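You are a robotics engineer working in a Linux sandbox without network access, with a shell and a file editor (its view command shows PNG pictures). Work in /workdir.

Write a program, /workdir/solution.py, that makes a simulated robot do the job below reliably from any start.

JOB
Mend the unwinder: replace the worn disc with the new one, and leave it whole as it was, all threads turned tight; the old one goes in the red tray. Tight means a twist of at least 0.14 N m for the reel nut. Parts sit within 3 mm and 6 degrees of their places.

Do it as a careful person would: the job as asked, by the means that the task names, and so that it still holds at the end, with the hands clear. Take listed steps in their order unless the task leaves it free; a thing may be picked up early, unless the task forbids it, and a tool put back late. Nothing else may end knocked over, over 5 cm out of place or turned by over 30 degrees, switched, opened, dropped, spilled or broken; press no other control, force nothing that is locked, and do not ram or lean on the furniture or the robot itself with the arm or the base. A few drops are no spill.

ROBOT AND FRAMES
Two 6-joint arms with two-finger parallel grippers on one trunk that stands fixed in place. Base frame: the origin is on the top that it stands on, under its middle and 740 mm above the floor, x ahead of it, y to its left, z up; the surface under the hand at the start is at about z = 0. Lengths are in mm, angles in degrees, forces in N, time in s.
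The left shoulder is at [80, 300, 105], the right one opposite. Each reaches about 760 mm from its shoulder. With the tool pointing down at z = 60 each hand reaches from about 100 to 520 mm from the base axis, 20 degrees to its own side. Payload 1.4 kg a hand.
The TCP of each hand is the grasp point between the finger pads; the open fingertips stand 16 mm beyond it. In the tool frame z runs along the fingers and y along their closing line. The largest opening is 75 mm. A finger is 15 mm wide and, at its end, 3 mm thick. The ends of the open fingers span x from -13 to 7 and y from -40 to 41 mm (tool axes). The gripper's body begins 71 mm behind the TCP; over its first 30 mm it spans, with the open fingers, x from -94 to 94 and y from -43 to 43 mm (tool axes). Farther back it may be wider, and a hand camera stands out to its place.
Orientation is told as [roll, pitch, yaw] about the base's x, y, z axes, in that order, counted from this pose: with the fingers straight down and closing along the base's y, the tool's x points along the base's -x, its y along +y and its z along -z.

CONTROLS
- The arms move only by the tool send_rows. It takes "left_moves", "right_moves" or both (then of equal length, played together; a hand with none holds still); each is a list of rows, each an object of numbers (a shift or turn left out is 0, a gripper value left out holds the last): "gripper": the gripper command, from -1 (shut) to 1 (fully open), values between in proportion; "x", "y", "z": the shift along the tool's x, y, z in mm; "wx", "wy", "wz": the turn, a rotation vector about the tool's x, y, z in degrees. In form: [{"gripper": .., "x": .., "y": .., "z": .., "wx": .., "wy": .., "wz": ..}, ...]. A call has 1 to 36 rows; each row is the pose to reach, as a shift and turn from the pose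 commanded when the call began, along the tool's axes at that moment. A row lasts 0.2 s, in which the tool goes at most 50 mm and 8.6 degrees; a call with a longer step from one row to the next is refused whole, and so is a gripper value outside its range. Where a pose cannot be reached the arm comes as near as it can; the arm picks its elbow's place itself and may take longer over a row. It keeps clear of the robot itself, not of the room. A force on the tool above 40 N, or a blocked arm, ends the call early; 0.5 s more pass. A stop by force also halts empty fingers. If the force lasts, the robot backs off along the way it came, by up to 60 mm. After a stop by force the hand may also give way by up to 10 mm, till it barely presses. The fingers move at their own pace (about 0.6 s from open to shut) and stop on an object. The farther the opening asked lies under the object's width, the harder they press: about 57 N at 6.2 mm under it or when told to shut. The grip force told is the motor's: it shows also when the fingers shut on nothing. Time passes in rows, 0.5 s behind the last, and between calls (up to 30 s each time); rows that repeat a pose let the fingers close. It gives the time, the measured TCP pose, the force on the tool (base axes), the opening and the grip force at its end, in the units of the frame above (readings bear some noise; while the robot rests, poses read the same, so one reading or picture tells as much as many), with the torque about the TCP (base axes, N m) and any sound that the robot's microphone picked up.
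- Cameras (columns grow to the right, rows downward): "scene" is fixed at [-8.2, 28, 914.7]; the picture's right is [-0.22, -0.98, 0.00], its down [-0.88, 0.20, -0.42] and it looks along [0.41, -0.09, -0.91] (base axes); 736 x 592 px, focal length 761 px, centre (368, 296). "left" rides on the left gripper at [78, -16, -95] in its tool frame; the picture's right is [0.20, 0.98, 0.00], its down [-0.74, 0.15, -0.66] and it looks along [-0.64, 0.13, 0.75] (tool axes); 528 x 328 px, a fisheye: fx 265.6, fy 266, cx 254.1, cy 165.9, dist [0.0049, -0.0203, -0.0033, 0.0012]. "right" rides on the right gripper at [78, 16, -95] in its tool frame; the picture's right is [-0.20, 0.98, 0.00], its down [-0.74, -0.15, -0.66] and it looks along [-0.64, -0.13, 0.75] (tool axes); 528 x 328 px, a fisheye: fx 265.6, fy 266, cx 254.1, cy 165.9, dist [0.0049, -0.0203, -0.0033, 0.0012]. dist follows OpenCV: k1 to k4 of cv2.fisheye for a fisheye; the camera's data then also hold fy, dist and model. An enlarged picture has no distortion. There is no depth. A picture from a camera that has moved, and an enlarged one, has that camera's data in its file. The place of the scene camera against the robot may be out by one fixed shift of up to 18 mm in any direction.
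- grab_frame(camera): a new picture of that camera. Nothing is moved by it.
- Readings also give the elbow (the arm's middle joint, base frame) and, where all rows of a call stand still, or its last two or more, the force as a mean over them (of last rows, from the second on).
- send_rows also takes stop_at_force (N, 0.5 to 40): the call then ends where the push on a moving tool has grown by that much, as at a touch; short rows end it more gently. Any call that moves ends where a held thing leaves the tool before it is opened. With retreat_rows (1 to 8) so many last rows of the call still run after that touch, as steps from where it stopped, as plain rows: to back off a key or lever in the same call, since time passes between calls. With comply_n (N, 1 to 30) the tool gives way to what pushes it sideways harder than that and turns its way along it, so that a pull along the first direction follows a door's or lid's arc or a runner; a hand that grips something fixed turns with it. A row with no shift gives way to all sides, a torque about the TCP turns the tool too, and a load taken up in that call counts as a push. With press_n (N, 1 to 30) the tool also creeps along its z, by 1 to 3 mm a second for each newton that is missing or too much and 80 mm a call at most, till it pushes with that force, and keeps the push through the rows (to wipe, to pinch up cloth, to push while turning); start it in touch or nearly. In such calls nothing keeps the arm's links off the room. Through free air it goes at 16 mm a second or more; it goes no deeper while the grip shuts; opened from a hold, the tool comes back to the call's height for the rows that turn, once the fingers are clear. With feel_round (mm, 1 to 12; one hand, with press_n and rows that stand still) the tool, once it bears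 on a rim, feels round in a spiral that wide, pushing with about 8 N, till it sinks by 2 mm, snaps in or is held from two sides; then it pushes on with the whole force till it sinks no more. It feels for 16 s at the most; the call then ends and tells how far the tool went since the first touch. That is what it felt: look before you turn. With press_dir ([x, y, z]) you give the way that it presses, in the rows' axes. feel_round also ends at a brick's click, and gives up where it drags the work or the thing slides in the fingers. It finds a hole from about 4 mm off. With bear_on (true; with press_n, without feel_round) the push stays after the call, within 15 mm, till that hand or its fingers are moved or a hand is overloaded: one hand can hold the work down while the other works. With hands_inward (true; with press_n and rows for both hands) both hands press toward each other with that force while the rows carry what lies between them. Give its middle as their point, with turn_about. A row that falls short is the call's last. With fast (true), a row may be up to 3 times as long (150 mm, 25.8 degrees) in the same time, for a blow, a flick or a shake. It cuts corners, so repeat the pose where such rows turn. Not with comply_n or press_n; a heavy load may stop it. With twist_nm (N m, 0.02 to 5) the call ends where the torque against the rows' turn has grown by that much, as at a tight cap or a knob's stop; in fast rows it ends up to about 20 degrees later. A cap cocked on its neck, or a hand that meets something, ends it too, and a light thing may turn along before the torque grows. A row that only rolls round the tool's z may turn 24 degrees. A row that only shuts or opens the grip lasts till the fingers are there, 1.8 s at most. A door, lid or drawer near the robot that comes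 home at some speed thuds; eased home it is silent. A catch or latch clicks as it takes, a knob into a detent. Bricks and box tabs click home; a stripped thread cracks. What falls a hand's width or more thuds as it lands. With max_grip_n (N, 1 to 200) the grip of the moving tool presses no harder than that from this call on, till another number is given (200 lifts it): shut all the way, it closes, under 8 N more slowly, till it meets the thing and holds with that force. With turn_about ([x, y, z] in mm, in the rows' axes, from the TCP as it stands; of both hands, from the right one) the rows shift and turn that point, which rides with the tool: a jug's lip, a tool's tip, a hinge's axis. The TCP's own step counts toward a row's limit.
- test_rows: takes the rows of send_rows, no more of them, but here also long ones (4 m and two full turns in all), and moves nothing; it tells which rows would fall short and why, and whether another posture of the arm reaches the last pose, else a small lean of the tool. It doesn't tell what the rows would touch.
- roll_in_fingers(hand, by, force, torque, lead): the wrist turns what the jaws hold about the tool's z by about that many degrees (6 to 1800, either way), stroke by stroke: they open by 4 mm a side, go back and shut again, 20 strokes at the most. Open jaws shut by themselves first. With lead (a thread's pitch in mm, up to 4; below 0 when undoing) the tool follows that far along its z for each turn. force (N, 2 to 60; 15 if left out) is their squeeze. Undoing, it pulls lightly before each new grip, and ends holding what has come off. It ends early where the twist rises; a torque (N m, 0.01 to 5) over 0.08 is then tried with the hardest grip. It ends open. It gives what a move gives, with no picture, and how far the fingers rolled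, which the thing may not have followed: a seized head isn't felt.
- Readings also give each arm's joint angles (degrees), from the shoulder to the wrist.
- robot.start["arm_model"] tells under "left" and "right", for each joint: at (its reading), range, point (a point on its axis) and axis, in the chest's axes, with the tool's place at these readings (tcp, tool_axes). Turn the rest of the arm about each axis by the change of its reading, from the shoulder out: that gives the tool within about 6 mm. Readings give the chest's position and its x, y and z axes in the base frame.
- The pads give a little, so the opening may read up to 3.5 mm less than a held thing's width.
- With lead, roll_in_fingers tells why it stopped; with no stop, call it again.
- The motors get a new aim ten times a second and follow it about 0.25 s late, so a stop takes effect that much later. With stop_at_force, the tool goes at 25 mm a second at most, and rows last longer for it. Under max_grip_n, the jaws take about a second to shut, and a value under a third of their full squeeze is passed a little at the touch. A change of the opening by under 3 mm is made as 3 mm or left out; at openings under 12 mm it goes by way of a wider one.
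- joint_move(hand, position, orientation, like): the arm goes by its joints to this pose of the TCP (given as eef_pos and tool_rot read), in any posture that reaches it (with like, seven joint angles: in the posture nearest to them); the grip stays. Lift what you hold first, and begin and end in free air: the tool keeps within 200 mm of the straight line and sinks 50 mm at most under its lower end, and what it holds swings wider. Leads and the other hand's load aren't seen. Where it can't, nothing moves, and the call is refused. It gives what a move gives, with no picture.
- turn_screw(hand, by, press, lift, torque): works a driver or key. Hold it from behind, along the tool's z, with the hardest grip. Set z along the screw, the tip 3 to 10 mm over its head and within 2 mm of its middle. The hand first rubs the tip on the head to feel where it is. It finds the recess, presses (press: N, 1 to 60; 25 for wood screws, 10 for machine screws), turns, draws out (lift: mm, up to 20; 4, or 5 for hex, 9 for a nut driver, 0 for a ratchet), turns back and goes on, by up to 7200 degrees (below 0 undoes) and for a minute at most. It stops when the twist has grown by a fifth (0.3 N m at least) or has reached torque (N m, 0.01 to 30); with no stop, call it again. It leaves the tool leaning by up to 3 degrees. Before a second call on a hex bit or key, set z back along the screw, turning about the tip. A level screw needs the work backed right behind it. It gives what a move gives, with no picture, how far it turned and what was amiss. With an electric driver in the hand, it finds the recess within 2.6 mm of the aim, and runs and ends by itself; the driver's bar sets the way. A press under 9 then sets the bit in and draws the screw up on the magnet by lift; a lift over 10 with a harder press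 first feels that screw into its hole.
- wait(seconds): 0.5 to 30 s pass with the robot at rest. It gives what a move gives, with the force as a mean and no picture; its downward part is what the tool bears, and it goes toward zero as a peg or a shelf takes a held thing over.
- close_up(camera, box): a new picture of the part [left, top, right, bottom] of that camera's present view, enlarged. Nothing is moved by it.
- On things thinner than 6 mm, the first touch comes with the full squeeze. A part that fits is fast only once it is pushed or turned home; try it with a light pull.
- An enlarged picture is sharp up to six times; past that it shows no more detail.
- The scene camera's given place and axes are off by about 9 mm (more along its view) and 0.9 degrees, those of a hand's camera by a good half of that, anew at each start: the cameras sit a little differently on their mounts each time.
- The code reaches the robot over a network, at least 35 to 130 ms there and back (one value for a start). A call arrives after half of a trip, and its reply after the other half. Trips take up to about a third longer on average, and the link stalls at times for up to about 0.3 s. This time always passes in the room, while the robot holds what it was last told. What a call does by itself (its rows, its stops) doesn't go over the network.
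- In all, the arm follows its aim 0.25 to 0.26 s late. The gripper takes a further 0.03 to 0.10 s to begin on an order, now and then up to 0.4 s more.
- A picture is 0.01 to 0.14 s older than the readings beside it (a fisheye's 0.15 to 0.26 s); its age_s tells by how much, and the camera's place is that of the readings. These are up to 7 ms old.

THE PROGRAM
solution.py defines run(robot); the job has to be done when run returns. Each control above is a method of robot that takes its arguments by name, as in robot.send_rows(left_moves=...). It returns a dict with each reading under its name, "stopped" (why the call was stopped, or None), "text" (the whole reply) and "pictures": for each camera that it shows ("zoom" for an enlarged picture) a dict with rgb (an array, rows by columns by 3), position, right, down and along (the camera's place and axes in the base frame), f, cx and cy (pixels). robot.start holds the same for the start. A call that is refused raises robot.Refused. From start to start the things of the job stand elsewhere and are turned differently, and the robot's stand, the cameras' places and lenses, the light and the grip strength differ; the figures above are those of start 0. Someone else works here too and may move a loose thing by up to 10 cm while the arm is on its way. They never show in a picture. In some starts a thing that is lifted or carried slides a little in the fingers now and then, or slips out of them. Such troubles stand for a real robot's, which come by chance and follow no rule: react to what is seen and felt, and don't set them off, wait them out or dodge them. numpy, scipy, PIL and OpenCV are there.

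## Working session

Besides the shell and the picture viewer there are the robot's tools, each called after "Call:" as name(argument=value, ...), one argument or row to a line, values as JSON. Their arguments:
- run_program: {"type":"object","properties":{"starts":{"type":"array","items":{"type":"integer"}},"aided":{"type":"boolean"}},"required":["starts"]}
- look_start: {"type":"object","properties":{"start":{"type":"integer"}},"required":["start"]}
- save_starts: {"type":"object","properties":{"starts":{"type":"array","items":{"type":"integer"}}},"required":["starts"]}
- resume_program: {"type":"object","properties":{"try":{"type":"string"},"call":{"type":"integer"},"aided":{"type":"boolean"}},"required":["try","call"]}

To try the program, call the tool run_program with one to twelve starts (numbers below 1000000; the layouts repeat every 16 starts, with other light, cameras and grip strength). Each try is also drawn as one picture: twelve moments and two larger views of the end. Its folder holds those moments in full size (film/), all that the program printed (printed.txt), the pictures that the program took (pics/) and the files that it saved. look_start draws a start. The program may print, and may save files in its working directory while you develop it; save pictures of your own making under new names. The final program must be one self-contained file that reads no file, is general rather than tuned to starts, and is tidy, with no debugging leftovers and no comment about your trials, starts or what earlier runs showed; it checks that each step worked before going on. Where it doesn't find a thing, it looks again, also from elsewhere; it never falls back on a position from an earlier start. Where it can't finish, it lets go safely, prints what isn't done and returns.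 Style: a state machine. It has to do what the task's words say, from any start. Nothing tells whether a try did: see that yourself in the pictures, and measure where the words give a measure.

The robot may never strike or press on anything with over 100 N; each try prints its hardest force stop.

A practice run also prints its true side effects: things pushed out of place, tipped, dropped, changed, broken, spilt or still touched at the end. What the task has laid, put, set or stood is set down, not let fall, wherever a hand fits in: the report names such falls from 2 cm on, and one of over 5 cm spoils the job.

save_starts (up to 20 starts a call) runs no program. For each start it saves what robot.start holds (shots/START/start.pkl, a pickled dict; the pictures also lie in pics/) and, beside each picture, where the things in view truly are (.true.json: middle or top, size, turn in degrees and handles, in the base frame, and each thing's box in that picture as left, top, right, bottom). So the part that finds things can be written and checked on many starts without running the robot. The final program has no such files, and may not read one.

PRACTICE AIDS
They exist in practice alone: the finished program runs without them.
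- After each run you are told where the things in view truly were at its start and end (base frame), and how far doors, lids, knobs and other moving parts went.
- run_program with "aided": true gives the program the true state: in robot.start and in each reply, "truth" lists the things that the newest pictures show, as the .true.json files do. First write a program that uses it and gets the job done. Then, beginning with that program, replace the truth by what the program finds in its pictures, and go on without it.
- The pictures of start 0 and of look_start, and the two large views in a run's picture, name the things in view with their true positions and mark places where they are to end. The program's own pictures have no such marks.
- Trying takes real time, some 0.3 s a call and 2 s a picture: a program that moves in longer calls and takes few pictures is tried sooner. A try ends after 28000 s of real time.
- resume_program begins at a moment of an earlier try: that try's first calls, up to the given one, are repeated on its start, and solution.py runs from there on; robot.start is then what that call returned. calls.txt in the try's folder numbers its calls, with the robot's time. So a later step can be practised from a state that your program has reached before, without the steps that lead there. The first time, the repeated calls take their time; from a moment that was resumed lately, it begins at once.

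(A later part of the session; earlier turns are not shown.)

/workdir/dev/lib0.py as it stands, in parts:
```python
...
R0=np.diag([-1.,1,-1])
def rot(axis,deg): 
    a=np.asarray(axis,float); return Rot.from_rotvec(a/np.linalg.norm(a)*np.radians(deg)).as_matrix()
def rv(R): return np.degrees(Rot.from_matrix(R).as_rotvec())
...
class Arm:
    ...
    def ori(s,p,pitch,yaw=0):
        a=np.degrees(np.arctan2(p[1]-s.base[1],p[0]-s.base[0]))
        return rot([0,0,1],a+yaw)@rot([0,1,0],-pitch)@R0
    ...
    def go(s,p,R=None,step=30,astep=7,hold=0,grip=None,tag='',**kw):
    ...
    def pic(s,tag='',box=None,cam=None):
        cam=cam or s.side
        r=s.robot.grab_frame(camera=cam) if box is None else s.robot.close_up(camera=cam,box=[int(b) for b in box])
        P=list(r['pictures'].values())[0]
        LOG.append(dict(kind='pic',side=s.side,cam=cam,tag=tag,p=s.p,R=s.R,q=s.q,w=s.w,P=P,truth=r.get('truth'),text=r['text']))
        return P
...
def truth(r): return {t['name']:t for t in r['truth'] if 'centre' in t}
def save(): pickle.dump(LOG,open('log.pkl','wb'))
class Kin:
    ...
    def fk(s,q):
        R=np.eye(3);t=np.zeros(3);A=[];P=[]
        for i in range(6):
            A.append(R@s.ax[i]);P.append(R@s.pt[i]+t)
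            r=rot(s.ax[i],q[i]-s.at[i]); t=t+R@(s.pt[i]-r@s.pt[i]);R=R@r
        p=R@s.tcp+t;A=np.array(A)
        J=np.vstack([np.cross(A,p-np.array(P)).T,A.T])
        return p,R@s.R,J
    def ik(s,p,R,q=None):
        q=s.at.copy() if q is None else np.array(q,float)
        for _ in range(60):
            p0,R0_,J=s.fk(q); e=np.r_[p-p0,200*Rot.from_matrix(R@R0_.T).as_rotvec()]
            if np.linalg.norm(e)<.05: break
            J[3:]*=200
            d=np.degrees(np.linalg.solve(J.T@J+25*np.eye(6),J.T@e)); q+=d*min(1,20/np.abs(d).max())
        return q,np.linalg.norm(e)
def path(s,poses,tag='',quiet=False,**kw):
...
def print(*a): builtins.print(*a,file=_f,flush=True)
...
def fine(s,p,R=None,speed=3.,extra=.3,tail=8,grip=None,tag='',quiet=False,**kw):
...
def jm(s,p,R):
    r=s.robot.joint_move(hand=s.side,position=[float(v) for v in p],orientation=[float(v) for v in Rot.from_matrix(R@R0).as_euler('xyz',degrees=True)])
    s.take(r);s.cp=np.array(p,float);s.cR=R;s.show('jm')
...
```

```bash
cd /workdir; grep -E '^(jm|left|right)' runs/005_start10/log.txt | cut -c1-110; cat > dev/view.py <<'EOF'
import sys,pickle,re
from PIL import Image,ImageDraw
def view(items,out='/workdir/pics/a.png',cols=4,size=400):
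    rows=(len(items)+cols-1)//cols
    M=Image.new('RGB',(size*cols,size*rows))
    for k,(t,a) in enumerate(items):
        i=Image.fromarray(a);i.thumbnail((size,size),Image.LANCZOS)
        M.paste(i,(size*(k%cols),size*(k//cols)));ImageDraw.Draw(M).text((size*(k%cols)+3,size*(k//cols)+3),t,fill=(255,0,255))
    M.save(out)
if __name__=='__main__':
    L=pickle.load(open(sys.argv[1]+'/log.pkl','rb'))
    view([(e['tag'],e['P']['rgb']) for e in L if e['kind']=='pic' and re.fullmatch(sys.argv[2],e['tag'])],cols=int(sys.argv[3]),size=int(sys.argv[4]))
EOF
python3 dev/view.py runs/005_start10 'fing75|fing0|left9|right7|' 5 330
```

```text
jm t=1.2 p [301.8 296.7 175.4] dp [ 1.8 -3.3  5.4] dR [-0.5 -1.1  0.2] F [-0.6 -0.8  1.1] M [-3.  1.  3.] w 75
left0 t=16.3 p [316.7   4.1 159.5] dp [-0.3  1.1 -0.5] dR [-0. -0.  0.] F [-1.4  0.4 -0.9] M [2. 1. 2.] w 75.0
left1 t=21.7 p [328.2  12.9 161. ] dp [-0.1  0.1  1. ] dR [-0.  -0.1 -0.1] F [ 0.2 -1.   0.8] M [ 0. -1. -1.] 
left2 t=27.0 p [316.5   3.3 159.5] dp [-0.5  0.3 -0.5] dR [0.1 0.1 0.1] F [-1.1  1.3 -1.4] M [2. 0. 3.] w 75.0
left3 t=32.4 p [305.2  -6.6 160. ] dp [-0.5  0.2  0. ] dR [-0. -0.  0.] F [ 0.3  0.3 -1.1] M [2. 0. 2.] w 75.0
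left4 t=37.8 p [316.4   3.2 158.5] dp [-0.6  0.2 -1.5] dR [ 0.2  0.2 -0.1] F [-1.4  1.6 -1.5] M [-2. -1.  2.] 
left5 t=42.8 p [305.7  14.3 155.1] dp [-1.5 -0.  -4.9] dR [ 0.6  0.5 -0.1] F [ 2.6 -0.7  1.2] M [-1.  1. -3.] 
left6 t=47.7 p [316.4   4.7 156.9] dp [-0.6  1.7 -3.1] dR [0.3 0.3 0. ] F [-0.7 -0.3  0.2] M [ 3. -6.  2.] w 7
left7 t=52.7 p [316.8   3.4 141.6] dp [-0.2  0.4 -3.4] dR [ 0.4  0.2 -0.1] F [-1.2 -0.5 -0.3] M [-2.  0.  0.] 
left8 t=58.8 p [316.1   2.7 176.2] dp [-0.9 -0.3  1.2] dR [-0.  -0.1 -0.1] F [-0.6  1.1 -0.9] M [-1.  1.  2.] 
left9 t=65.8 p [316.6   3.  144.2] dp [-0.4  0.  -0.8] dR [ 0.   0.1 -0.1] F [ 0.5 -0.3 -0.3] M [-2.  1. -1.] 
left10 t=73.5 p [316.6   3.8 145.9] dp [-0.4  0.8  0.9] dR [ 0.  -0.1  0.1] F [-1.9  1.6 -0.7] M [-2. -1.  0.]
left11 t=80.5 p [316.8   2.6 141. ] dp [-0.2 -0.4 -4. ] dR [ 0.4  0.3 -0.2] F [ 0.  -0.2  0. ] M [ 0.  0. -2.]
left12 t=85.4 p [316.3   3.3 156.9] dp [-0.7  0.3 -3.1] dR [ 0.6  0.2 -0.1] F [0.1 0.8 0.2] M [ 1. -1.  1.] w 
jm t=89.5 p [ 294.9 -297.4  174.9] dp [-5.1  2.6  4.9] dR [ 0.6  0.6 -0.2] F [-0.6  1.5  0. ] M [ 7.  7. -5.] 
right0 t=104.7 p [316.4   3.3 155.2] dp [-0.6  0.3 -4.8] dR [-0.5  0.4 -0.1] F [-0.1  0.2 -0.9] M [ 3. -2.  1.
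right1 t=110.1 p [305.1  11.9 154.1] dp [-0.5 -0.8 -5.9] dR [-0.8  0.4  0. ] F [-0.8 -1.9 -2.8] M [ 4. -3.  3.
right2 t=115.5 p [317.    3.  158.5] dp [ 0.   0.  -1.5] dR [-0.2  0.2 -0.1] F [-1.1  0.2 -0.9] M [ 3.  0. -2.
right3 t=120.8 p [328.1  -6.9 158.7] dp [-0.3 -0.2 -1.3] dR [-0.2  0.1  0. ] F [-2.  -2.3 -2.2] M [1. 0. 0.] w
right4 t=126.2 p [316.6   2.5 155.9] dp [-0.4 -0.5 -4.1] dR [-0.5  0.3 -0. ] F [-1.3 -0.3 -0.9] M [ 0. -2.  0.
right5 t=131.1 p [307.2  -8.7 158.3] dp [-0.1 -0.3 -1.7] dR [-0.3  0.3  0. ] F [0.8 0.9 0.8] M [-6.  4. -2.] w
right6 t=136.3 p [316.2   1.6 161.9] dp [-0.8 -1.4  1.9] dR [ 0.  -0.3  0. ] F [-2.  -1.2 -1.8] M [ 0. -2. -3.
right7 t=141.2 p [316.8   2.6 140.4] dp [-0.2 -0.4 -4.6] dR [-0.5  0.5  0. ] F [1.5 0.4 0.3] M [-1. -4. -3.] w
right8 t=147.4 p [316.7   2.5 176.5] dp [-0.3 -0.5  1.5] dR [ 0.2 -0.3 -0. ] F [-1.1 -1.8 -1.7] M [ 3. -4. -2.
right9 t=154.3 p [317.1   2.3 146.3] dp [ 0.1 -0.7  1.3] dR [ 0.2 -0.2 -0.1] F [-2.3 -1.9 -0.9] M [-2. -3. -2.
right10 t=162.1 p [317.4   3.3 145.7] dp [0.4 0.3 0.7] dR [ 0.1 -0.1  0.1] F [0.9 0.4 0.3] M [ 0. -1.  1.] w 7
right11 t=169.1 p [317.    2.5 141.2] dp [ 0.  -0.5 -3.8] dR [-0.5  0.4 -0.1] F [-0.1 -0.8 -0.2] M [ 2. -2. -1
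right12 t=174.1 p [317.3   2.6 157.1] dp [ 0.3 -0.4 -2.9] dR [-0.5  0.4 -0.2] F [1.2 1.6 0.4] M [-2. -2. -4.] 
```

View /workdir/pics/a.png

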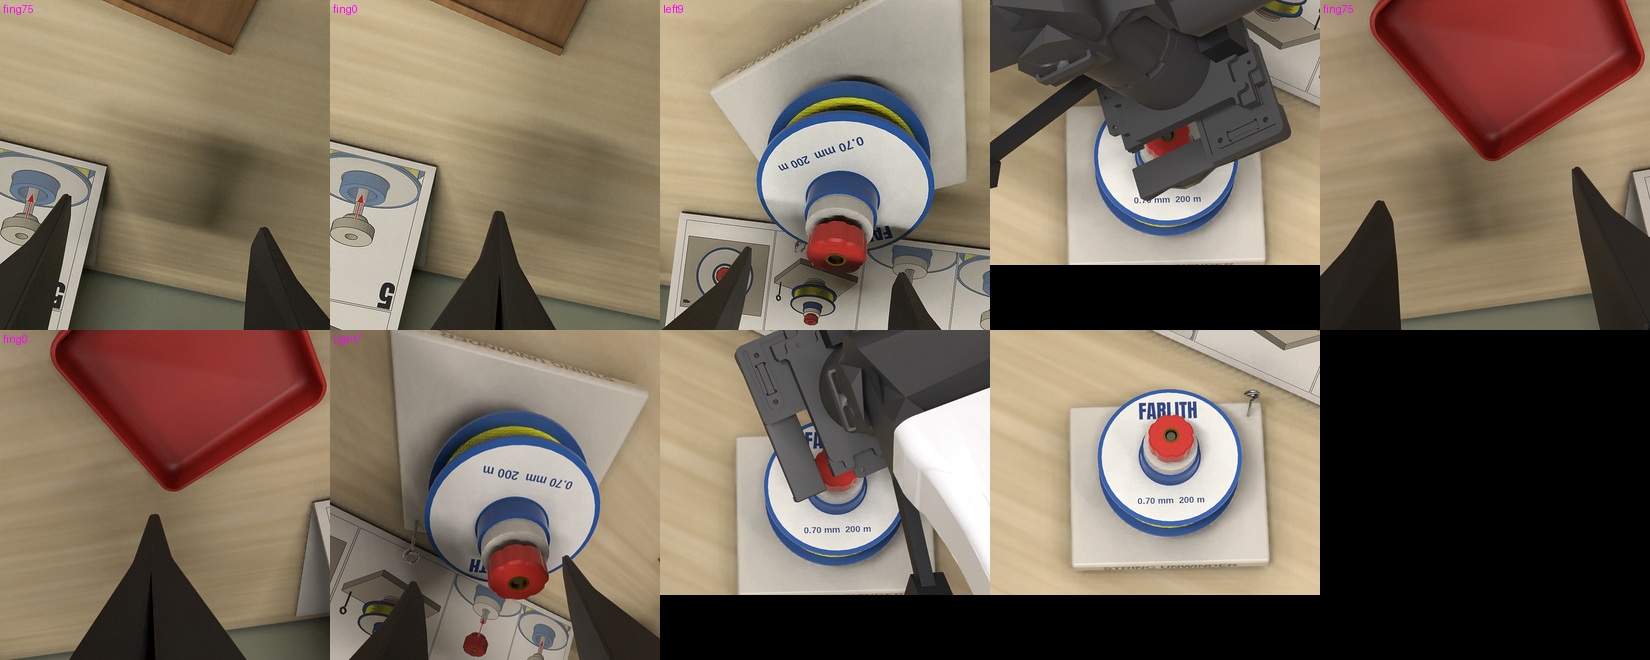

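```bash
cd /workdir; cat > dev/e4.py <<'EOF'
def run(robot):
    np.set_printoptions(precision=2)
    A=Arm(robot,'left');A.K=Kin(robot.start,'left')
    B=Arm(robot,'right');B.K=Kin(robot.start,'right')
    A.jm([330,200,150],rot([0,1,0],-10)@R0)
    A.fine([330,110,110],R0,fast=True,speed=10)
    B.jm([300,-200,150],rot([0,0,1],60)@rot([0,1,0],-30)@R0)
    B.go([330,-30,110],rot([0,0,1],85)@rot([0,1,0],-45)@R0,hold=3)
    P=B.pic('side')
    B.pic('side',[160,90,380,310])
    d=A.p+[0,-37,10]-P['position'];u=P['cx']+P['f']*np.arctan2(d@P['right'],d@P['along']);v=P['cy']+P['f']*np.arctan2(d@P['down'],d@P['along'])
    B.pic('side',[u-50,v-50,u+50,v+50])
    A.fine([330,110,110],rot([0,0,1],-90)@R0,fast=True,grip=30)
    B.pic('side',[160,90,380,310])
    B.pic('side',[u-50,v-50,u+50,v+50])
    B.go([300,-300,170],B.ori([300,-300,0],20))
    A.go([300,300,170],A.ori([300,300,0],20))
    for H in (A,B):
      K=H.K;sg=np.array([1,1,-1,1,1,1.])
      for r,z in ((160,90),(240,170),(320,90),(320,170),(400,170),(400,90)):
        p=H.base+[r,0,z];H.go(p,H.ori(p,20));q0,_=K.ik(H.cp,H.cR);q=q0;E=[]
        for s,n in ((1,6),(-1,10),(1,10),(-1,10)):
            q1=q0+s*sg*2.5
            H.path([K.fk(q+(q1-q)*(i+1)/n)[:2] for i in range(n)],quiet=True);q=q1
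            E.append(K.ik(H.p,H.R,q0)[0]-q)
        E=np.array(E);print('DB',H.side,r,z,'db',(E[1]+E[3]-E[0]-E[2])/4*sg,'bias',E.mean(0))
    save()
EOF
cat dev/lib0.py dev/e4.py > solution.py
```

```text
(no output)
```

Call:
run_program(
  starts=[13],
  aided=true,
)

```text
start 13: the program ran to its end; ended at 153 s after 72 calls; force stops 0; side effects: none; picture: runs/006_start13/film.png
truly, at the start (base frame, mm): unwinder base middle [201.0, -72.0, 59.0], turned -126.0 degrees; new disc middle [344.0, 190.0, 21.0], turned 94.0 degrees; string reel middle [201.0, -72.0, 70.0], turned -126.0 degrees; centring bush middle [201.0, -72.0, 93.0], turned -126.0 degrees; reel nut middle [201.0, -72.0, 112.0], turned -126.0 degrees; red tray top [317.0, -301.0, 4.0], turned 77.0 degrees; red tray middle [317.0, -301.0, 15.0], turned -103.0 degrees; spares board middle [344.0, 190.0, 8.0], turned -86.0 degrees; towel middle [355.0, 479.0, 22.0], its own corners [[264.0, 462.0, 4.0], [318.0, 528.0, 4.0], [304.0, 563.0, 13.0], [484.0, 388.0, 10.0]], 25% lying open; unwinder leaflet middle [609.0, -130.0, 133.0], turned -89.0 degrees; red t-shirt middle [367.0, -644.0, 32.0], its own corners (two of the hem, then the upper outer ends) [[446.0, -640.0, 1.0], [374.0, -648.0, 1.0], [318.0, -546.0, 1.0], [422.0, -721.0, 1.0]], the middle of its top edge [283.0, -622.0, 5.0], 21% lying open
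truly, at the end (base frame, mm): unwinder base middle [201.0, -72.0, 59.0], turned -126.0 degrees; new disc middle [344.0, 190.0, 21.0], turned 94.0 degrees; string reel middle [201.0, -72.0, 70.0], turned -126.0 degrees; centring bush middle [201.0, -72.0, 93.0], turned -126.0 degrees; reel nut middle [201.0, -72.0, 112.0], turned -126.0 degrees; red tray top [317.0, -301.0, 4.0], turned 77.0 degrees; red tray middle [317.0, -301.0, 15.0], turned -103.0 degrees; spares board middle [344.0, 190.0, 8.0], turned -86.0 degrees; towel middle [355.0, 479.0, 22.0], its own corners [[264.0, 462.0, 4.0], [318.0, 528.0, 4.0], [304.0, 563.0, 13.0], [484.0, 388.0, 10.0]], 25% lying open; unwinder leaflet middle [609.0, -130.0, 133.0], turned -89.0 degrees; red t-shirt middle [367.0, -644.0, 32.0], its own corners (two of the hem, then the upper outer ends) [[446.0, -640.0, 1.0], [374.0, -648.0, 1.0], [318.0, -546.0, 1.0], [422.0, -721.0, 1.0]], the middle of its top edge [283.0, -622.0, 5.0], 21% lying open
```

```bash
cd /workdir; d=$(ls -d runs/* | tail -1); cut -c1-150 $d/log.txt | grep DB; python3 dev/view.py $d 'side' 3 528
```

```text
DB left 160 90 db [1.25 1.12 1.69 1.52 1.54 1.43] bias [ 2.21  3.6  -3.61  2.37  1.96  2.22]
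DB left 240 170 db [0.86 0.63 0.86 0.8  1.1  0.81] bias [ 2.09  5.01 -5.36  3.74  2.42  2.36]
DB left 320 90 db [0.7  0.89 0.86 0.82 1.11 0.9 ] bias [ 0.9   3.73 -4.5   4.16  2.05  1.16]
DB left 320 170 db [0.58 0.92 0.81 0.73 0.94 0.79] bias [ 1.38  5.02 -5.99  4.33  2.15  1.53]
DB left 400 170 db [0.62 1.13 0.69 0.8  0.97 0.81] bias [ 0.91  5.66 -7.51  5.11  2.19  1.1 ]
DB left 400 90 db [0.59 1.16 0.89 0.84 1.01 0.71] bias [ 0.68  4.07 -5.04  4.33  2.14  0.86]
DB right 160 90 db [1.27 1.05 1.55 1.31 1.55 1.52] bias [ 1.62  3.5  -3.67  2.26  1.63  1.77]
DB right 240 170 db [0.59 0.71 0.92 0.76 1.02 0.8 ] bias [ 1.81  4.57 -5.17  3.45  2.13  1.84]
DB right 320 90 db [0.46 0.93 0.84 0.71 0.91 0.66] bias [ 0.68  3.47 -4.32  3.8   1.76  0.89]
DB right 320 170 db [0.45 0.84 0.79 0.77 0.92 0.56] bias [ 1.02  4.75 -5.82  4.11  1.82  1.16]
DB right 400 170 db [0.46 1.26 0.77 0.69 0.85 0.64] bias [ 0.68  5.46 -7.61  5.13  1.86  1.  ]
DB right 400 90 db [0.42 1.16 0.87 0.77 0.89 0.63] bias [ 0.42  3.67 -4.76  4.02  1.66  0.68]
```

View /workdir/pics/a.png

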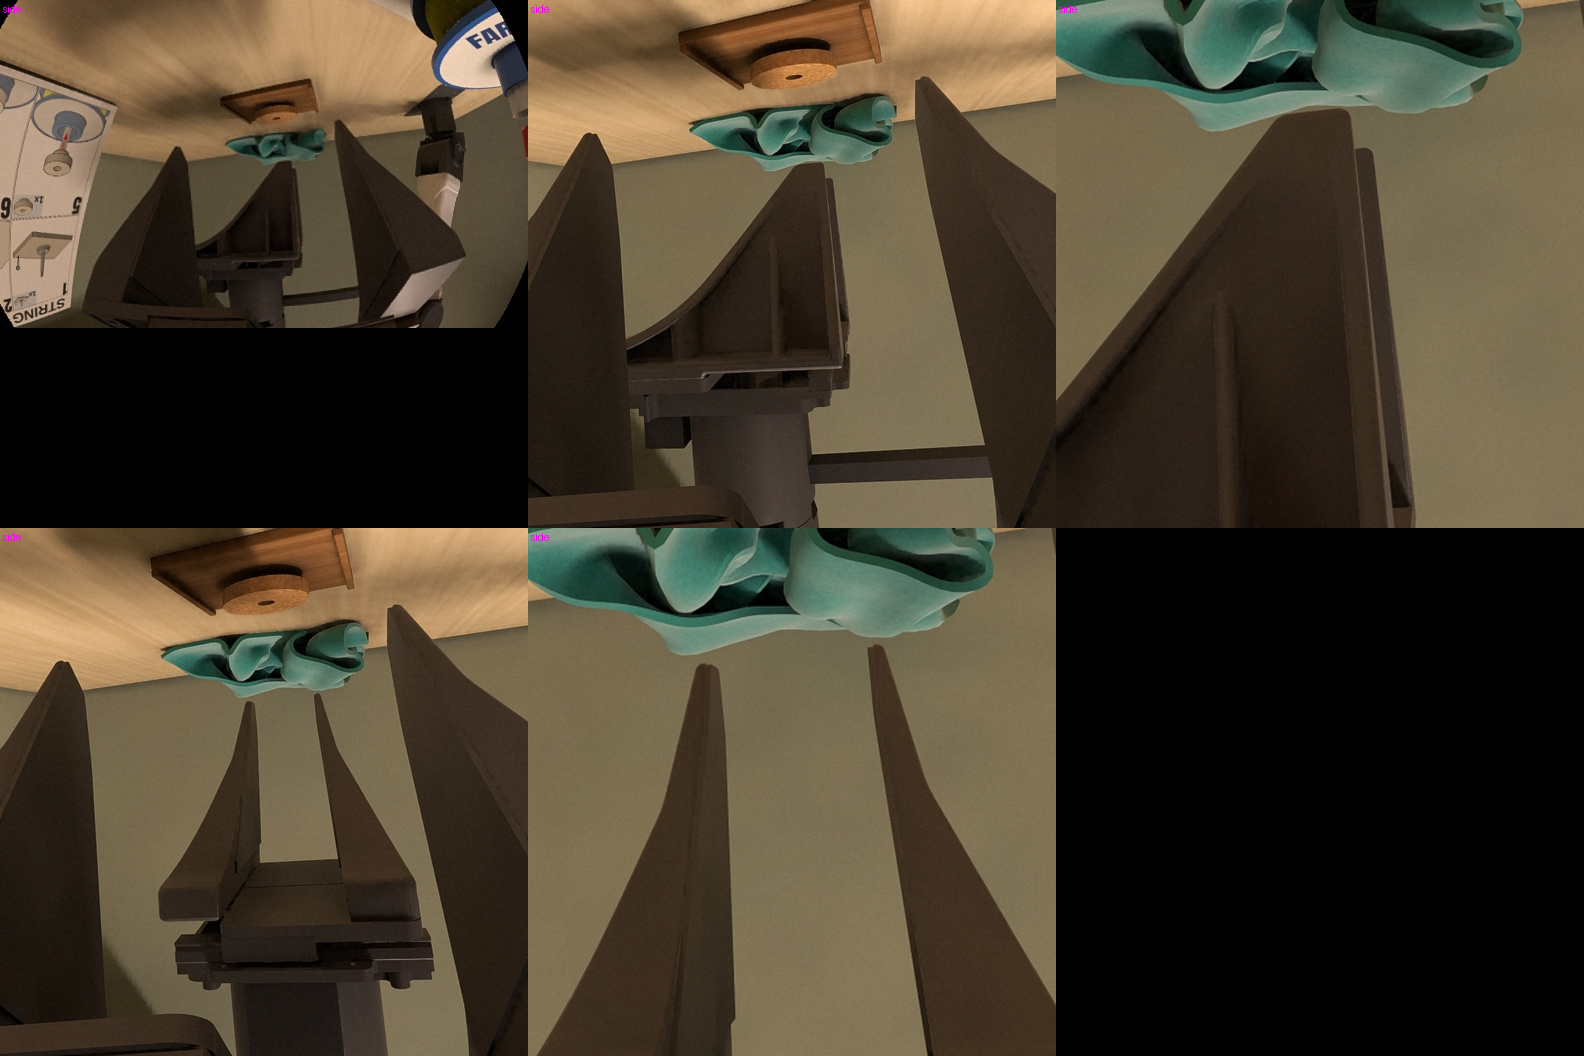

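```bash
cd /workdir; d=$(ls -d runs/* | tail -1); cut -c1-130 $d/log.txt | head -14; python3 - <<'EOF'
import pickle,numpy as np
np.set_printoptions(precision=1,suppress=True)
L=pickle.load(open('/workdir/runs/006_start13/log.pkl','rb'))
M=[e for e in L if e['kind']=='move']
for e in M[5:16]: print(e['r']['time_s'],e['cp'],e['r']['left_eef_pos'],e['r']['left_joint angles'],e['r']['stopped'])
print(M[7]['r']['text'][-300:])
EOF
```

```text
jm t=1.0 p [326.1 199.3 155.7] dp [-3.9 -0.7  5.7] dR [-0.78  0.61 -2.13] F [ 0.2 -0.1  1.8] M [ 2.  6. -3.] w 75.2 0.1 
 t=7.0 p [330.6 109.  110.9] dp [ 0.6 -1.   0.9] dR [-0.1 -0.2 -0. ] F [ 0.3 -0.5 -0.4] M [-1.  0.  3.] w 75.2 0.1 
jm t=8.2 p [ 293.8 -205.5  149.1] dp [-6.2 -5.5 -0.9] dR [-1.17  2.48 -2.88] F [ 0.5 -0.1  0.1] M [-5.  5. -4.] w 75.2 0.1 
 t=10.6 p [327.8 -35.7 105.2] dp [-2.2 -5.7 -4.8] dR [-1.11  0.91 -1.23] F [-3.3 -1.9 -0.1] M [-9.  4. -5.] w 75.2 0.1 
 t=18.3 p [331.  109.7 110.5] dp [ 1.  -0.3  0.5] dR [0. 0. 0.] F [ 0.2 -0.8  0.8] M [-1.  2.  2.] w 30.4 0.1 
 t=21.6 p [ 299.5 -296.2  167.4] dp [-0.5  3.8 -2.6] dR [ 0.48 -0.79  1.57] F [-2.5  0.1 -2.1] M [ 4. -2.  5.] w 75.2 0.0 
 t=24.9 p [300.3 299.4 171.2] dp [ 0.3 -0.6  1.2] dR [ 0.76  0.39 -1.53] F [ 1.3 -0.9  2.1] M [ 3.  1. -5.] w 30.4 0.1 
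 t=26.3 p [222.4 299.1  98.3] dp [ 2.4 -0.9  8.3] dR [ 0.38  1.1  -0.47] F [1.2 1.3 1.9] M [ 2.  6. -7.] w 30.4 0.1 
DB left 160 90 db [1.25 1.12 1.69 1.52 1.54 1.43] bias [ 2.21  3.6  -3.61  2.37  1.96  2.22]
 t=36.7 p [313.  297.7 173.7] dp [13.  -2.3  3.7] dR [1.13 1.   0.5 ] F [-1.6  1.2 -1.9] M [-3. -5. -1.] w 30.4 0.1 
DB left 240 170 db [0.86 0.63 0.86 0.8  1.1  0.81] bias [ 2.09  5.01 -5.36  3.74  2.42  2.36]
 t=47.4 p [376.3 299.3  93.6] dp [-3.7 -0.7  3.6] dR [1.14 4.3  0.47] F [-2.3  0.9 -0.2] M [-2.  8. -4.] w 30.4 0.1 
DB left 320 90 db [0.7  0.89 0.86 0.82 1.11 0.9 ] bias [ 0.9   3.73 -4.5   4.16  2.05  1.16]
 t=58.0 p [393.5 298.3 174.9] dp [13.5 -1.7  4.9] dR [1.03 0.4  0.37] F [-3.   0.6 -1.4] M [-3. -2. -5.] w 30.4 0.0 
26.3 [220. 300.  90.] [222.4, 299.1, 98.3] [0.7, -33.5, 0.0, 133.9, 60.7, 90.4, 0.1] None
28.0 [219.1 298.4  95. ] [223.1, 296.7, 95.7] [2.6, -32.0, 0.0, 133.7, 60.7, 92.0, 2.2] None
30.2 [221.3 301.7  85.2] [225.0, 299.0, 97.9] [1.1, -33.4, 0.0, 134.1, 59.9, 91.0, 1.1] None
32.8 [219.1 298.4  95. ] [222.9, 295.5, 100.1] [4.4, -28.8, 0.0, 130.9, 63.3, 93.9, 4.5] None
35.3 [221.3 301.7  85.2] [224.8, 299.5, 97.6] [0.9, -32.9, 0.0, 133.9, 60.2, 91.0, 1.2] None
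36.7 [300. 300. 170.] [313.0, 297.7, 173.7] [1.4, -11.0, 0.0, 103.1, 69.0, 91.7, 1.4] None
38.4 [300.7 294.8 171.3] [307.5, 292.3, 174.0] [3.7, -8.3, 0.0, 100.3, 73.2, 93.8, 3.9] None
41.0 [299.4 305.1 168.9] [306.7, 300.3, 174.7] [0.5, -12.0, 0.0, 103.6, 69.8, 91.1, 0.8] None
43.5 [300.7 294.8 171.3] [309.5, 291.3, 174.4] [3.8, -7.8, 0.0, 99.8, 73.3, 93.8, 4.2] None
46.1 [299.4 305.1 168.9] [308.1, 300.7, 175.1] [0.4, -11.6, 0.0, 103.1, 70.0, 91.0, 0.6] None
47.4 [380. 300.  90.] [376.3, 299.3, 93.6] [0.7, 5.0, 0.0, 105.9, 53.4, 91.4, 0.8] None
ight_opening: 75.2
right_finger_force: 0.1
right_joint angles: [0.4, -15.8, 0.0, 108.3, 67.0, 89.4, -0.3]
right_elbow: [8.2, -300.0, 359.0]
left joints allow a turn about the tool's z of: [0.0, -130.0]
chest position: [0.1, -0.0, 105.0]
chest axes: [[1.0, 0.0, 0.0], [0.0, 1.0, 0.0], [0.0, 0.0, 1.0]]
```

```bash
cd /workdir; cat > dev/vis0.py <<'EOF'
import cv2
class View:
    def __init__(s,P):
        s.rgb=np.asarray(P['rgb']);s.C=np.array(P['position'],float)
        s.R=Rot.from_matrix(np.array([P['right'],P['down'],P['along']]).T).as_matrix()
        s.f=P['f'];s.c=np.array([P['cx'],P['cy']])-.5
        s.img=cv2.GaussianBlur(s.rgb.astype(np.float32),(0,0),.8)
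        s.free=np.ones(s.rgb.shape[:2],np.uint8)
    def project(s,X):
        d=(np.asarray(X)-s.C)@s.R
        return s.c+s.f*d[...,:2]/np.maximum(d[...,2:],1.)
    def ray(s,uv):
        uv=np.asarray(uv,float);d=np.concatenate([(uv-s.c)/s.f,np.ones(uv.shape[:-1]+(1,))],-1)@s.R.T
        return d/np.linalg.norm(d,axis=-1,keepdims=True)
    def sample(s,uv):
        uv=uv.astype(np.float32)
        return cv2.remap(s.img,uv[...,0],uv[...,1],cv2.INTER_LINEAR,borderMode=cv2.BORDER_REPLICATE)
CUES={'any':(0,0,0),'blue':(-1,0,1),'red':(1,-1,0),'light':(1/3,1/3,1/3),'green':(0,1,0)}
def cue(n): return -np.array(CUES[n[1:]],float) if n[0]=='-' else np.array(CUES[n],float)
def edges(model,eye):
    X=[];T=[];O=[];Q=[];I=[]
    for k,e in enumerate(model['edges']):
        if e[0]=='ring':
            _,r,z,c,half=e;n=int(e[5]) if len(e)>5 else 24+int(round(r/4))*6
            a=np.arange(n)*2*np.pi/n;o=np.c_[np.cos(a),np.sin(a),0*a]
            x=o*r+[0,0,z];t=np.c_[-o[:,1],o[:,0],0*a]
            keep=(np.sum((eye-x)*o,1)*half>0) if half else np.ones(n,bool)
            x,t,o=x[keep],t[keep],o[keep]
        elif e[0]=='side':
            _,r,z0,z1,c=e;b=np.arctan2(eye[1],eye[0]);g=np.arccos(min(1,r/np.hypot(*eye[:2])))
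            n=max(3,int((z1-z0)/2.5));z=np.tile(z0+(np.arange(n)+.5)*(z1-z0)/n,2);a=np.repeat([b-g,b+g],n)
            o=np.c_[np.cos(a),np.sin(a),0*a];x=o*r+z[:,None]*[0,0,1];t=np.tile([0,0,1.],(2*n,1))
        else:
            _,a,b,out,c=e;a=np.array(a,float);b=np.array(b,float);n=24
            x=a+(b-a)*((np.arange(n)+1)/(n+1))[:,None];t=np.tile((b-a)/np.linalg.norm(b-a),(n,1));o=np.tile(out,(n,1))
        X.append(x);T.append(t);O.append(o);Q.append(np.tile(cue(c),(len(x),1)));I.append(np.full(len(x),k))
    return [np.concatenate(v) for v in (X,T,O,Q,I)]
def hidden(X,eye,drums,grow):
    d=eye-X;out=np.zeros(len(X),bool);dz=np.where(np.abs(d[:,2])<1e-6,1e-6,d[:,2])
    near=-np.sum(X[:,:2]*d[:,:2],1)/np.maximum(np.sum(d[:,:2]**2,1),1e-9)
    for r,z0,z1 in drums:
        a=(z0-grow-X[:,2])/dz;b=(z1+grow-X[:,2])/dz
        lo=np.maximum(np.minimum(a,b),0);hi=np.minimum(np.maximum(a,b),1)
        t=np.clip(near,lo,np.maximum(lo,hi))
        out|=(hi>lo)&(np.linalg.norm(X[:,:2]+d[:,:2]*t[:,None],axis=1)<r+grow)
    return out
def outline(V,model,p,R):
    eye=R.T@(V.C-p);X,T,O,Q,I=edges(model,eye)
    k=~hidden(X,eye,model['drums'],-.2)
    W=X@R.T+p;uv=V.project(W);h,w=V.free.shape
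    k&=(uv[:,0]>4)&(uv[:,0]<w-5)&(uv[:,1]>4)&(uv[:,1]<h-5)
    k[k]=V.free[uv[k,1].astype(int),uv[k,0].astype(int)]>0
    W,uv,T,O=W[k],uv[k],T[k],O[k]
    t=V.project(W+.1*T@R.T)-uv;t/=np.linalg.norm(t,axis=1)[:,None]+1e-12
    n=np.c_[t[:,1],-t[:,0]];n*=np.sign(np.sum(n*(V.project(W+.1*O@R.T)-uv),1))[:,None]
    return W,uv,n,Q[k],I[k]
def search(V,uv,n,Q,sig):
    L=int(2.5*sig)+4;k=np.arange(-L,L+1.);at=uv[:,None]+n[:,None]*k[:,None];t=np.c_[n[:,1],-n[:,0]][:,None]
    P=(V.sample(at)+V.sample(at+1.2*t)+V.sample(at-1.2*t))/3
    G=np.linalg.norm(P[:,2:]-P[:,:-2],axis=2);lg=np.log(P+12);D=lg[:,:-4]-lg[:,4:]
    c=np.where(Q.any(1)[:,None],np.sum(D*Q[:,None],2),np.linalg.norm(D,axis=2)/1.7)
    g0,g1,g2=G[:,:-2],G[:,1:-1],G[:,2:];k=k[2:-2]
    S=((g1>=g0)&(g1>g2)&(c>.04))*np.minimum(c,.4)*np.exp(-.5*(k/sig)**2)
    j=S.argmax(1);i=np.arange(len(j));a,b,d=g0[i,j],g1[i,j],g2[i,j]
    return k[j]+.5*(a-d)/np.minimum(a-2*b+d,-1e-6)*(S[i,j]>0),(S[i,j]>0)*np.minimum(c[i,j]/.15,1)
def shift(V,model,p,R,reach,depths=(0,)):
    sm=3;lg=cv2.GaussianBlur(np.log(V.img+12),(0,0),2.)[::sm,::sm];gy,gx=np.gradient(lg,axis=(0,1))
    m=int(reach/sm)+1;gx,gy=[np.pad(g,((m,m),(m,m),(0,0))) for g in (gx,gy)];best=(-1,p)
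    for dd in depths:
        mid=p+R@model['mid'];u=(mid-V.C)/np.linalg.norm(mid-V.C);p1=p+u*dd;mid=mid+u*dd
        W,uv,n,Q,I=outline(V,model,p1,R);S=np.zeros((2*m+1,2*m+1),np.float32)
        for (x,y),nn,q in zip(np.round(uv/sm).astype(int),n,Q):
            g=-(gx[y:y+2*m+1,x:x+2*m+1]*nn[0]+gy[y:y+2*m+1,x:x+2*m+1]*nn[1])
            S+=np.clip(g@q if q.any() else np.abs(g).mean(2)*.5,0,.1)
        y,x=np.unravel_index(S.argmax(),S.shape);sc=S.max()/max(len(uv),1)
        if sc>best[0]: best=(sc,p1+V.R[:,:2]@(np.array([x-m,y-m])*sm)*((mid-V.C)@V.R[:,2])/V.f)
    return best[1]
def fit(V,model,p,R,sigs=(8,6,4,3,2,1.5,1.5),sp=20.,sr=5.):
    p0,Rp=p+R@model['mid'],R
    for sig in sigs:
        W,uv,n,Q,I=outline(V,model,p,R)
        e,w0=search(V,uv,n,Q,sig);mid=p+R@model['mid']
        d=(W-V.C)@V.R;g=np.c_[n,-np.sum(n*d[:,:2],1)/d[:,2]]*(V.f/d[:,2:])@V.R.T
        J=np.c_[g,np.cross(W-mid,g)*np.pi/180];pr=1/np.array([sp]*3+[sr]*3)**2*4
        x=np.zeros(6);x0=np.r_[p0-mid,rv(Rp@R.T)]
        for s in (sig,sig/2,sig/3,sig/3):
            w=w0/(1+((e-J@x)/s)**2)**2
            H=J.T@(J*w[:,None])+np.diag(pr);x=np.linalg.solve(H,J.T@(w*e)+pr*x0)
        R=Rot.from_rotvec(np.radians(x[3:])).as_matrix()@R;p=mid+x[:3]-R@model['mid']
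    res=e-J@x;ok=(w0>0)&(np.abs(res)<1)
    return p,R,dict(q=ok.mean(),res=res,ok=ok,w=w0,I=I,uv=uv,n=n,hit=uv+n*e[:,None],W=W,g=g,cov=np.linalg.inv(H))
def draw(V,F,zoom=1,im=None):
    im=cv2.resize(V.rgb,None,fx=zoom,fy=zoom,interpolation=cv2.INTER_CUBIC) if im is None else im
    for u,ok in zip(F['uv'],F['ok']): cv2.circle(im,tuple(np.round(((u+.5)*zoom-.5)*16).astype(int).tolist()),16,(0,255,0) if ok else (255,0,255),-1,cv2.LINE_AA,4)
    return im
def tips(V,w,p,R,reach=9):
    out=[]
    for s in ((-1,1) if w>3 else (0,)):
        X=np.array([6,s*(w/2+1.2),15.5]);u=V.project(p+R@X);px=V.f/((p+R@X-V.C)@V.R[:,2])
        root=V.project(p+R@(X+[-3,s*3,-27]));up=u-root;up/=np.linalg.norm(up)
        g=V.img.max(2);h,wd=g.shape;rx,ry=int(np.clip(root[0],3,wd-4)),int(np.clip(root[1],3,h-4))
        m=int(6*px);patch=g[max(ry-m,0):ry+m,max(rx-m,0):rx+m];dark=np.percentile(patch,20)
        yy,xx=np.mgrid[:h,:wd];al=((xx-u[0])*up[0]+(yy-u[1])*up[1])/px;ac=((xx-u[0])*up[1]-(yy-u[1])*up[0])/px
        win=(np.abs(ac)<reach+8)&(al<reach+3)&(al>-25);bright=np.percentile(g[win&(al>-5)],60)
        M=cv2.morphologyEx((win&(g<dark+.45*(bright-dark))).astype(np.uint8),cv2.MORPH_OPEN,cv2.getStructuringElement(cv2.MORPH_ELLIPSE,(5,5)))
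        n,lab,st,_=cv2.connectedComponentsWithStats(M);M=lab==1+st[1:,4].argmax()
        top=np.sort(al[M])[-4:].mean();wt=M*np.clip(al-(top-1.2),0,.5)
        out.append((X,u+px*(up*top+np.array([up[1],-up[0]])*(wt*ac).sum()/wt.sum())))
    return out
EOF
cat > dev/a1.py <<'EOF'
exec(open('/workdir/dev/lib0.py').read().split('import builtins')[0]);exec(open('/workdir/dev/vis0.py').read())
import sys;sys.path.insert(0,'/workdir/dev');from view import view
np.set_printoptions(precision=2)
def station(D):
    a,b,h=D['a'],D['b'],D['h'];cs=[(a,b),(-a,b),(-a,-b),(a,-b)];outs=[(0,1,0),(-1,0,0),(0,-1,0),(1,0,0)]
    E=[('ring',52,D['zt'],'blue',-1),('ring',D['rl'],D['zt'],'-blue',0),('ring',D['ri'],D['zt'],'blue',0),('ring',52,48,'blue',1),
       ('ring',D['rb'],D['zb'],'-blue',1),('ring',D['rn'],D['zn'],'-red',0)]
    E+=[('line',(*cs[i],h),(*cs[(i+1)%4],h),outs[i],'blue') for i in range(4)]
    return dict(edges=E,drums=[(52,48,50),(52,D['zt']-2,D['zt']),(20,50,92),(18,92,102),(16,108,121)],mid=np.array([0,0,90.]))
D=dict(a=74.5,b=64.5,h=14,zt=78,rl=49,ri=22,rb=18,zb=92,rn=6,zn=121)
if __name__=='__main__':
  items=[]
  for run in ('005_start10','005_start14'):
    L=pickle.load(open(f'/workdir/runs/{run}/log.pkl','rb'))
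    for e in L:
        if e['kind']=='pic' and e['tag'] in('left0','right7','left9'):
            T=truth(e)['unwinder base'];p=np.array(T['centre'])*[1,1,0];R=rot([0,0,1],T['yaw']);V=View(e['P']);m=station(D)
            t=time.time();p1=shift(V,m,p,R,70,(-12,-6,0,6,12));p2,R2,F=fit(V,m,p1,R)
            print(e['tag'],p2+R2@[0,0,120]-p,rv(R2@R.T),F['q'],time.time()-t);items.append((e['tag'],draw(V,F)))
  view(items,cols=3,size=528)
EOF
python3 dev/a1.py
```

```text
left0 [ 13.42  -0.28 126.33] [ 2.46 -1.4  -1.39] 0.7003367003367004 0.05506539344787598
left9 [ 13.91   5.53 126.66] [ 2.9  -0.97 -1.03] 0.7301587301587301 0.05454683303833008
right7 [ -0.53  18.35 121.74] [ 3.41 -2.66 -1.5 ] 0.7151702786377709 0.04931902885437012
left0 [ -8.12 -13.21 129.62] [-4.75  0.59 -0.26] 0.7777777777777778 0.049239158630371094
left9 [ -8.41 -12.54 128.56] [-3.76  0.09  0.61] 0.7070707070707071 0.04825639724731445
right7 [ 10.92   0.37 122.23] [-1.91 -0.46 -0.29] 0.7205387205387206 0.0491023063659668
```

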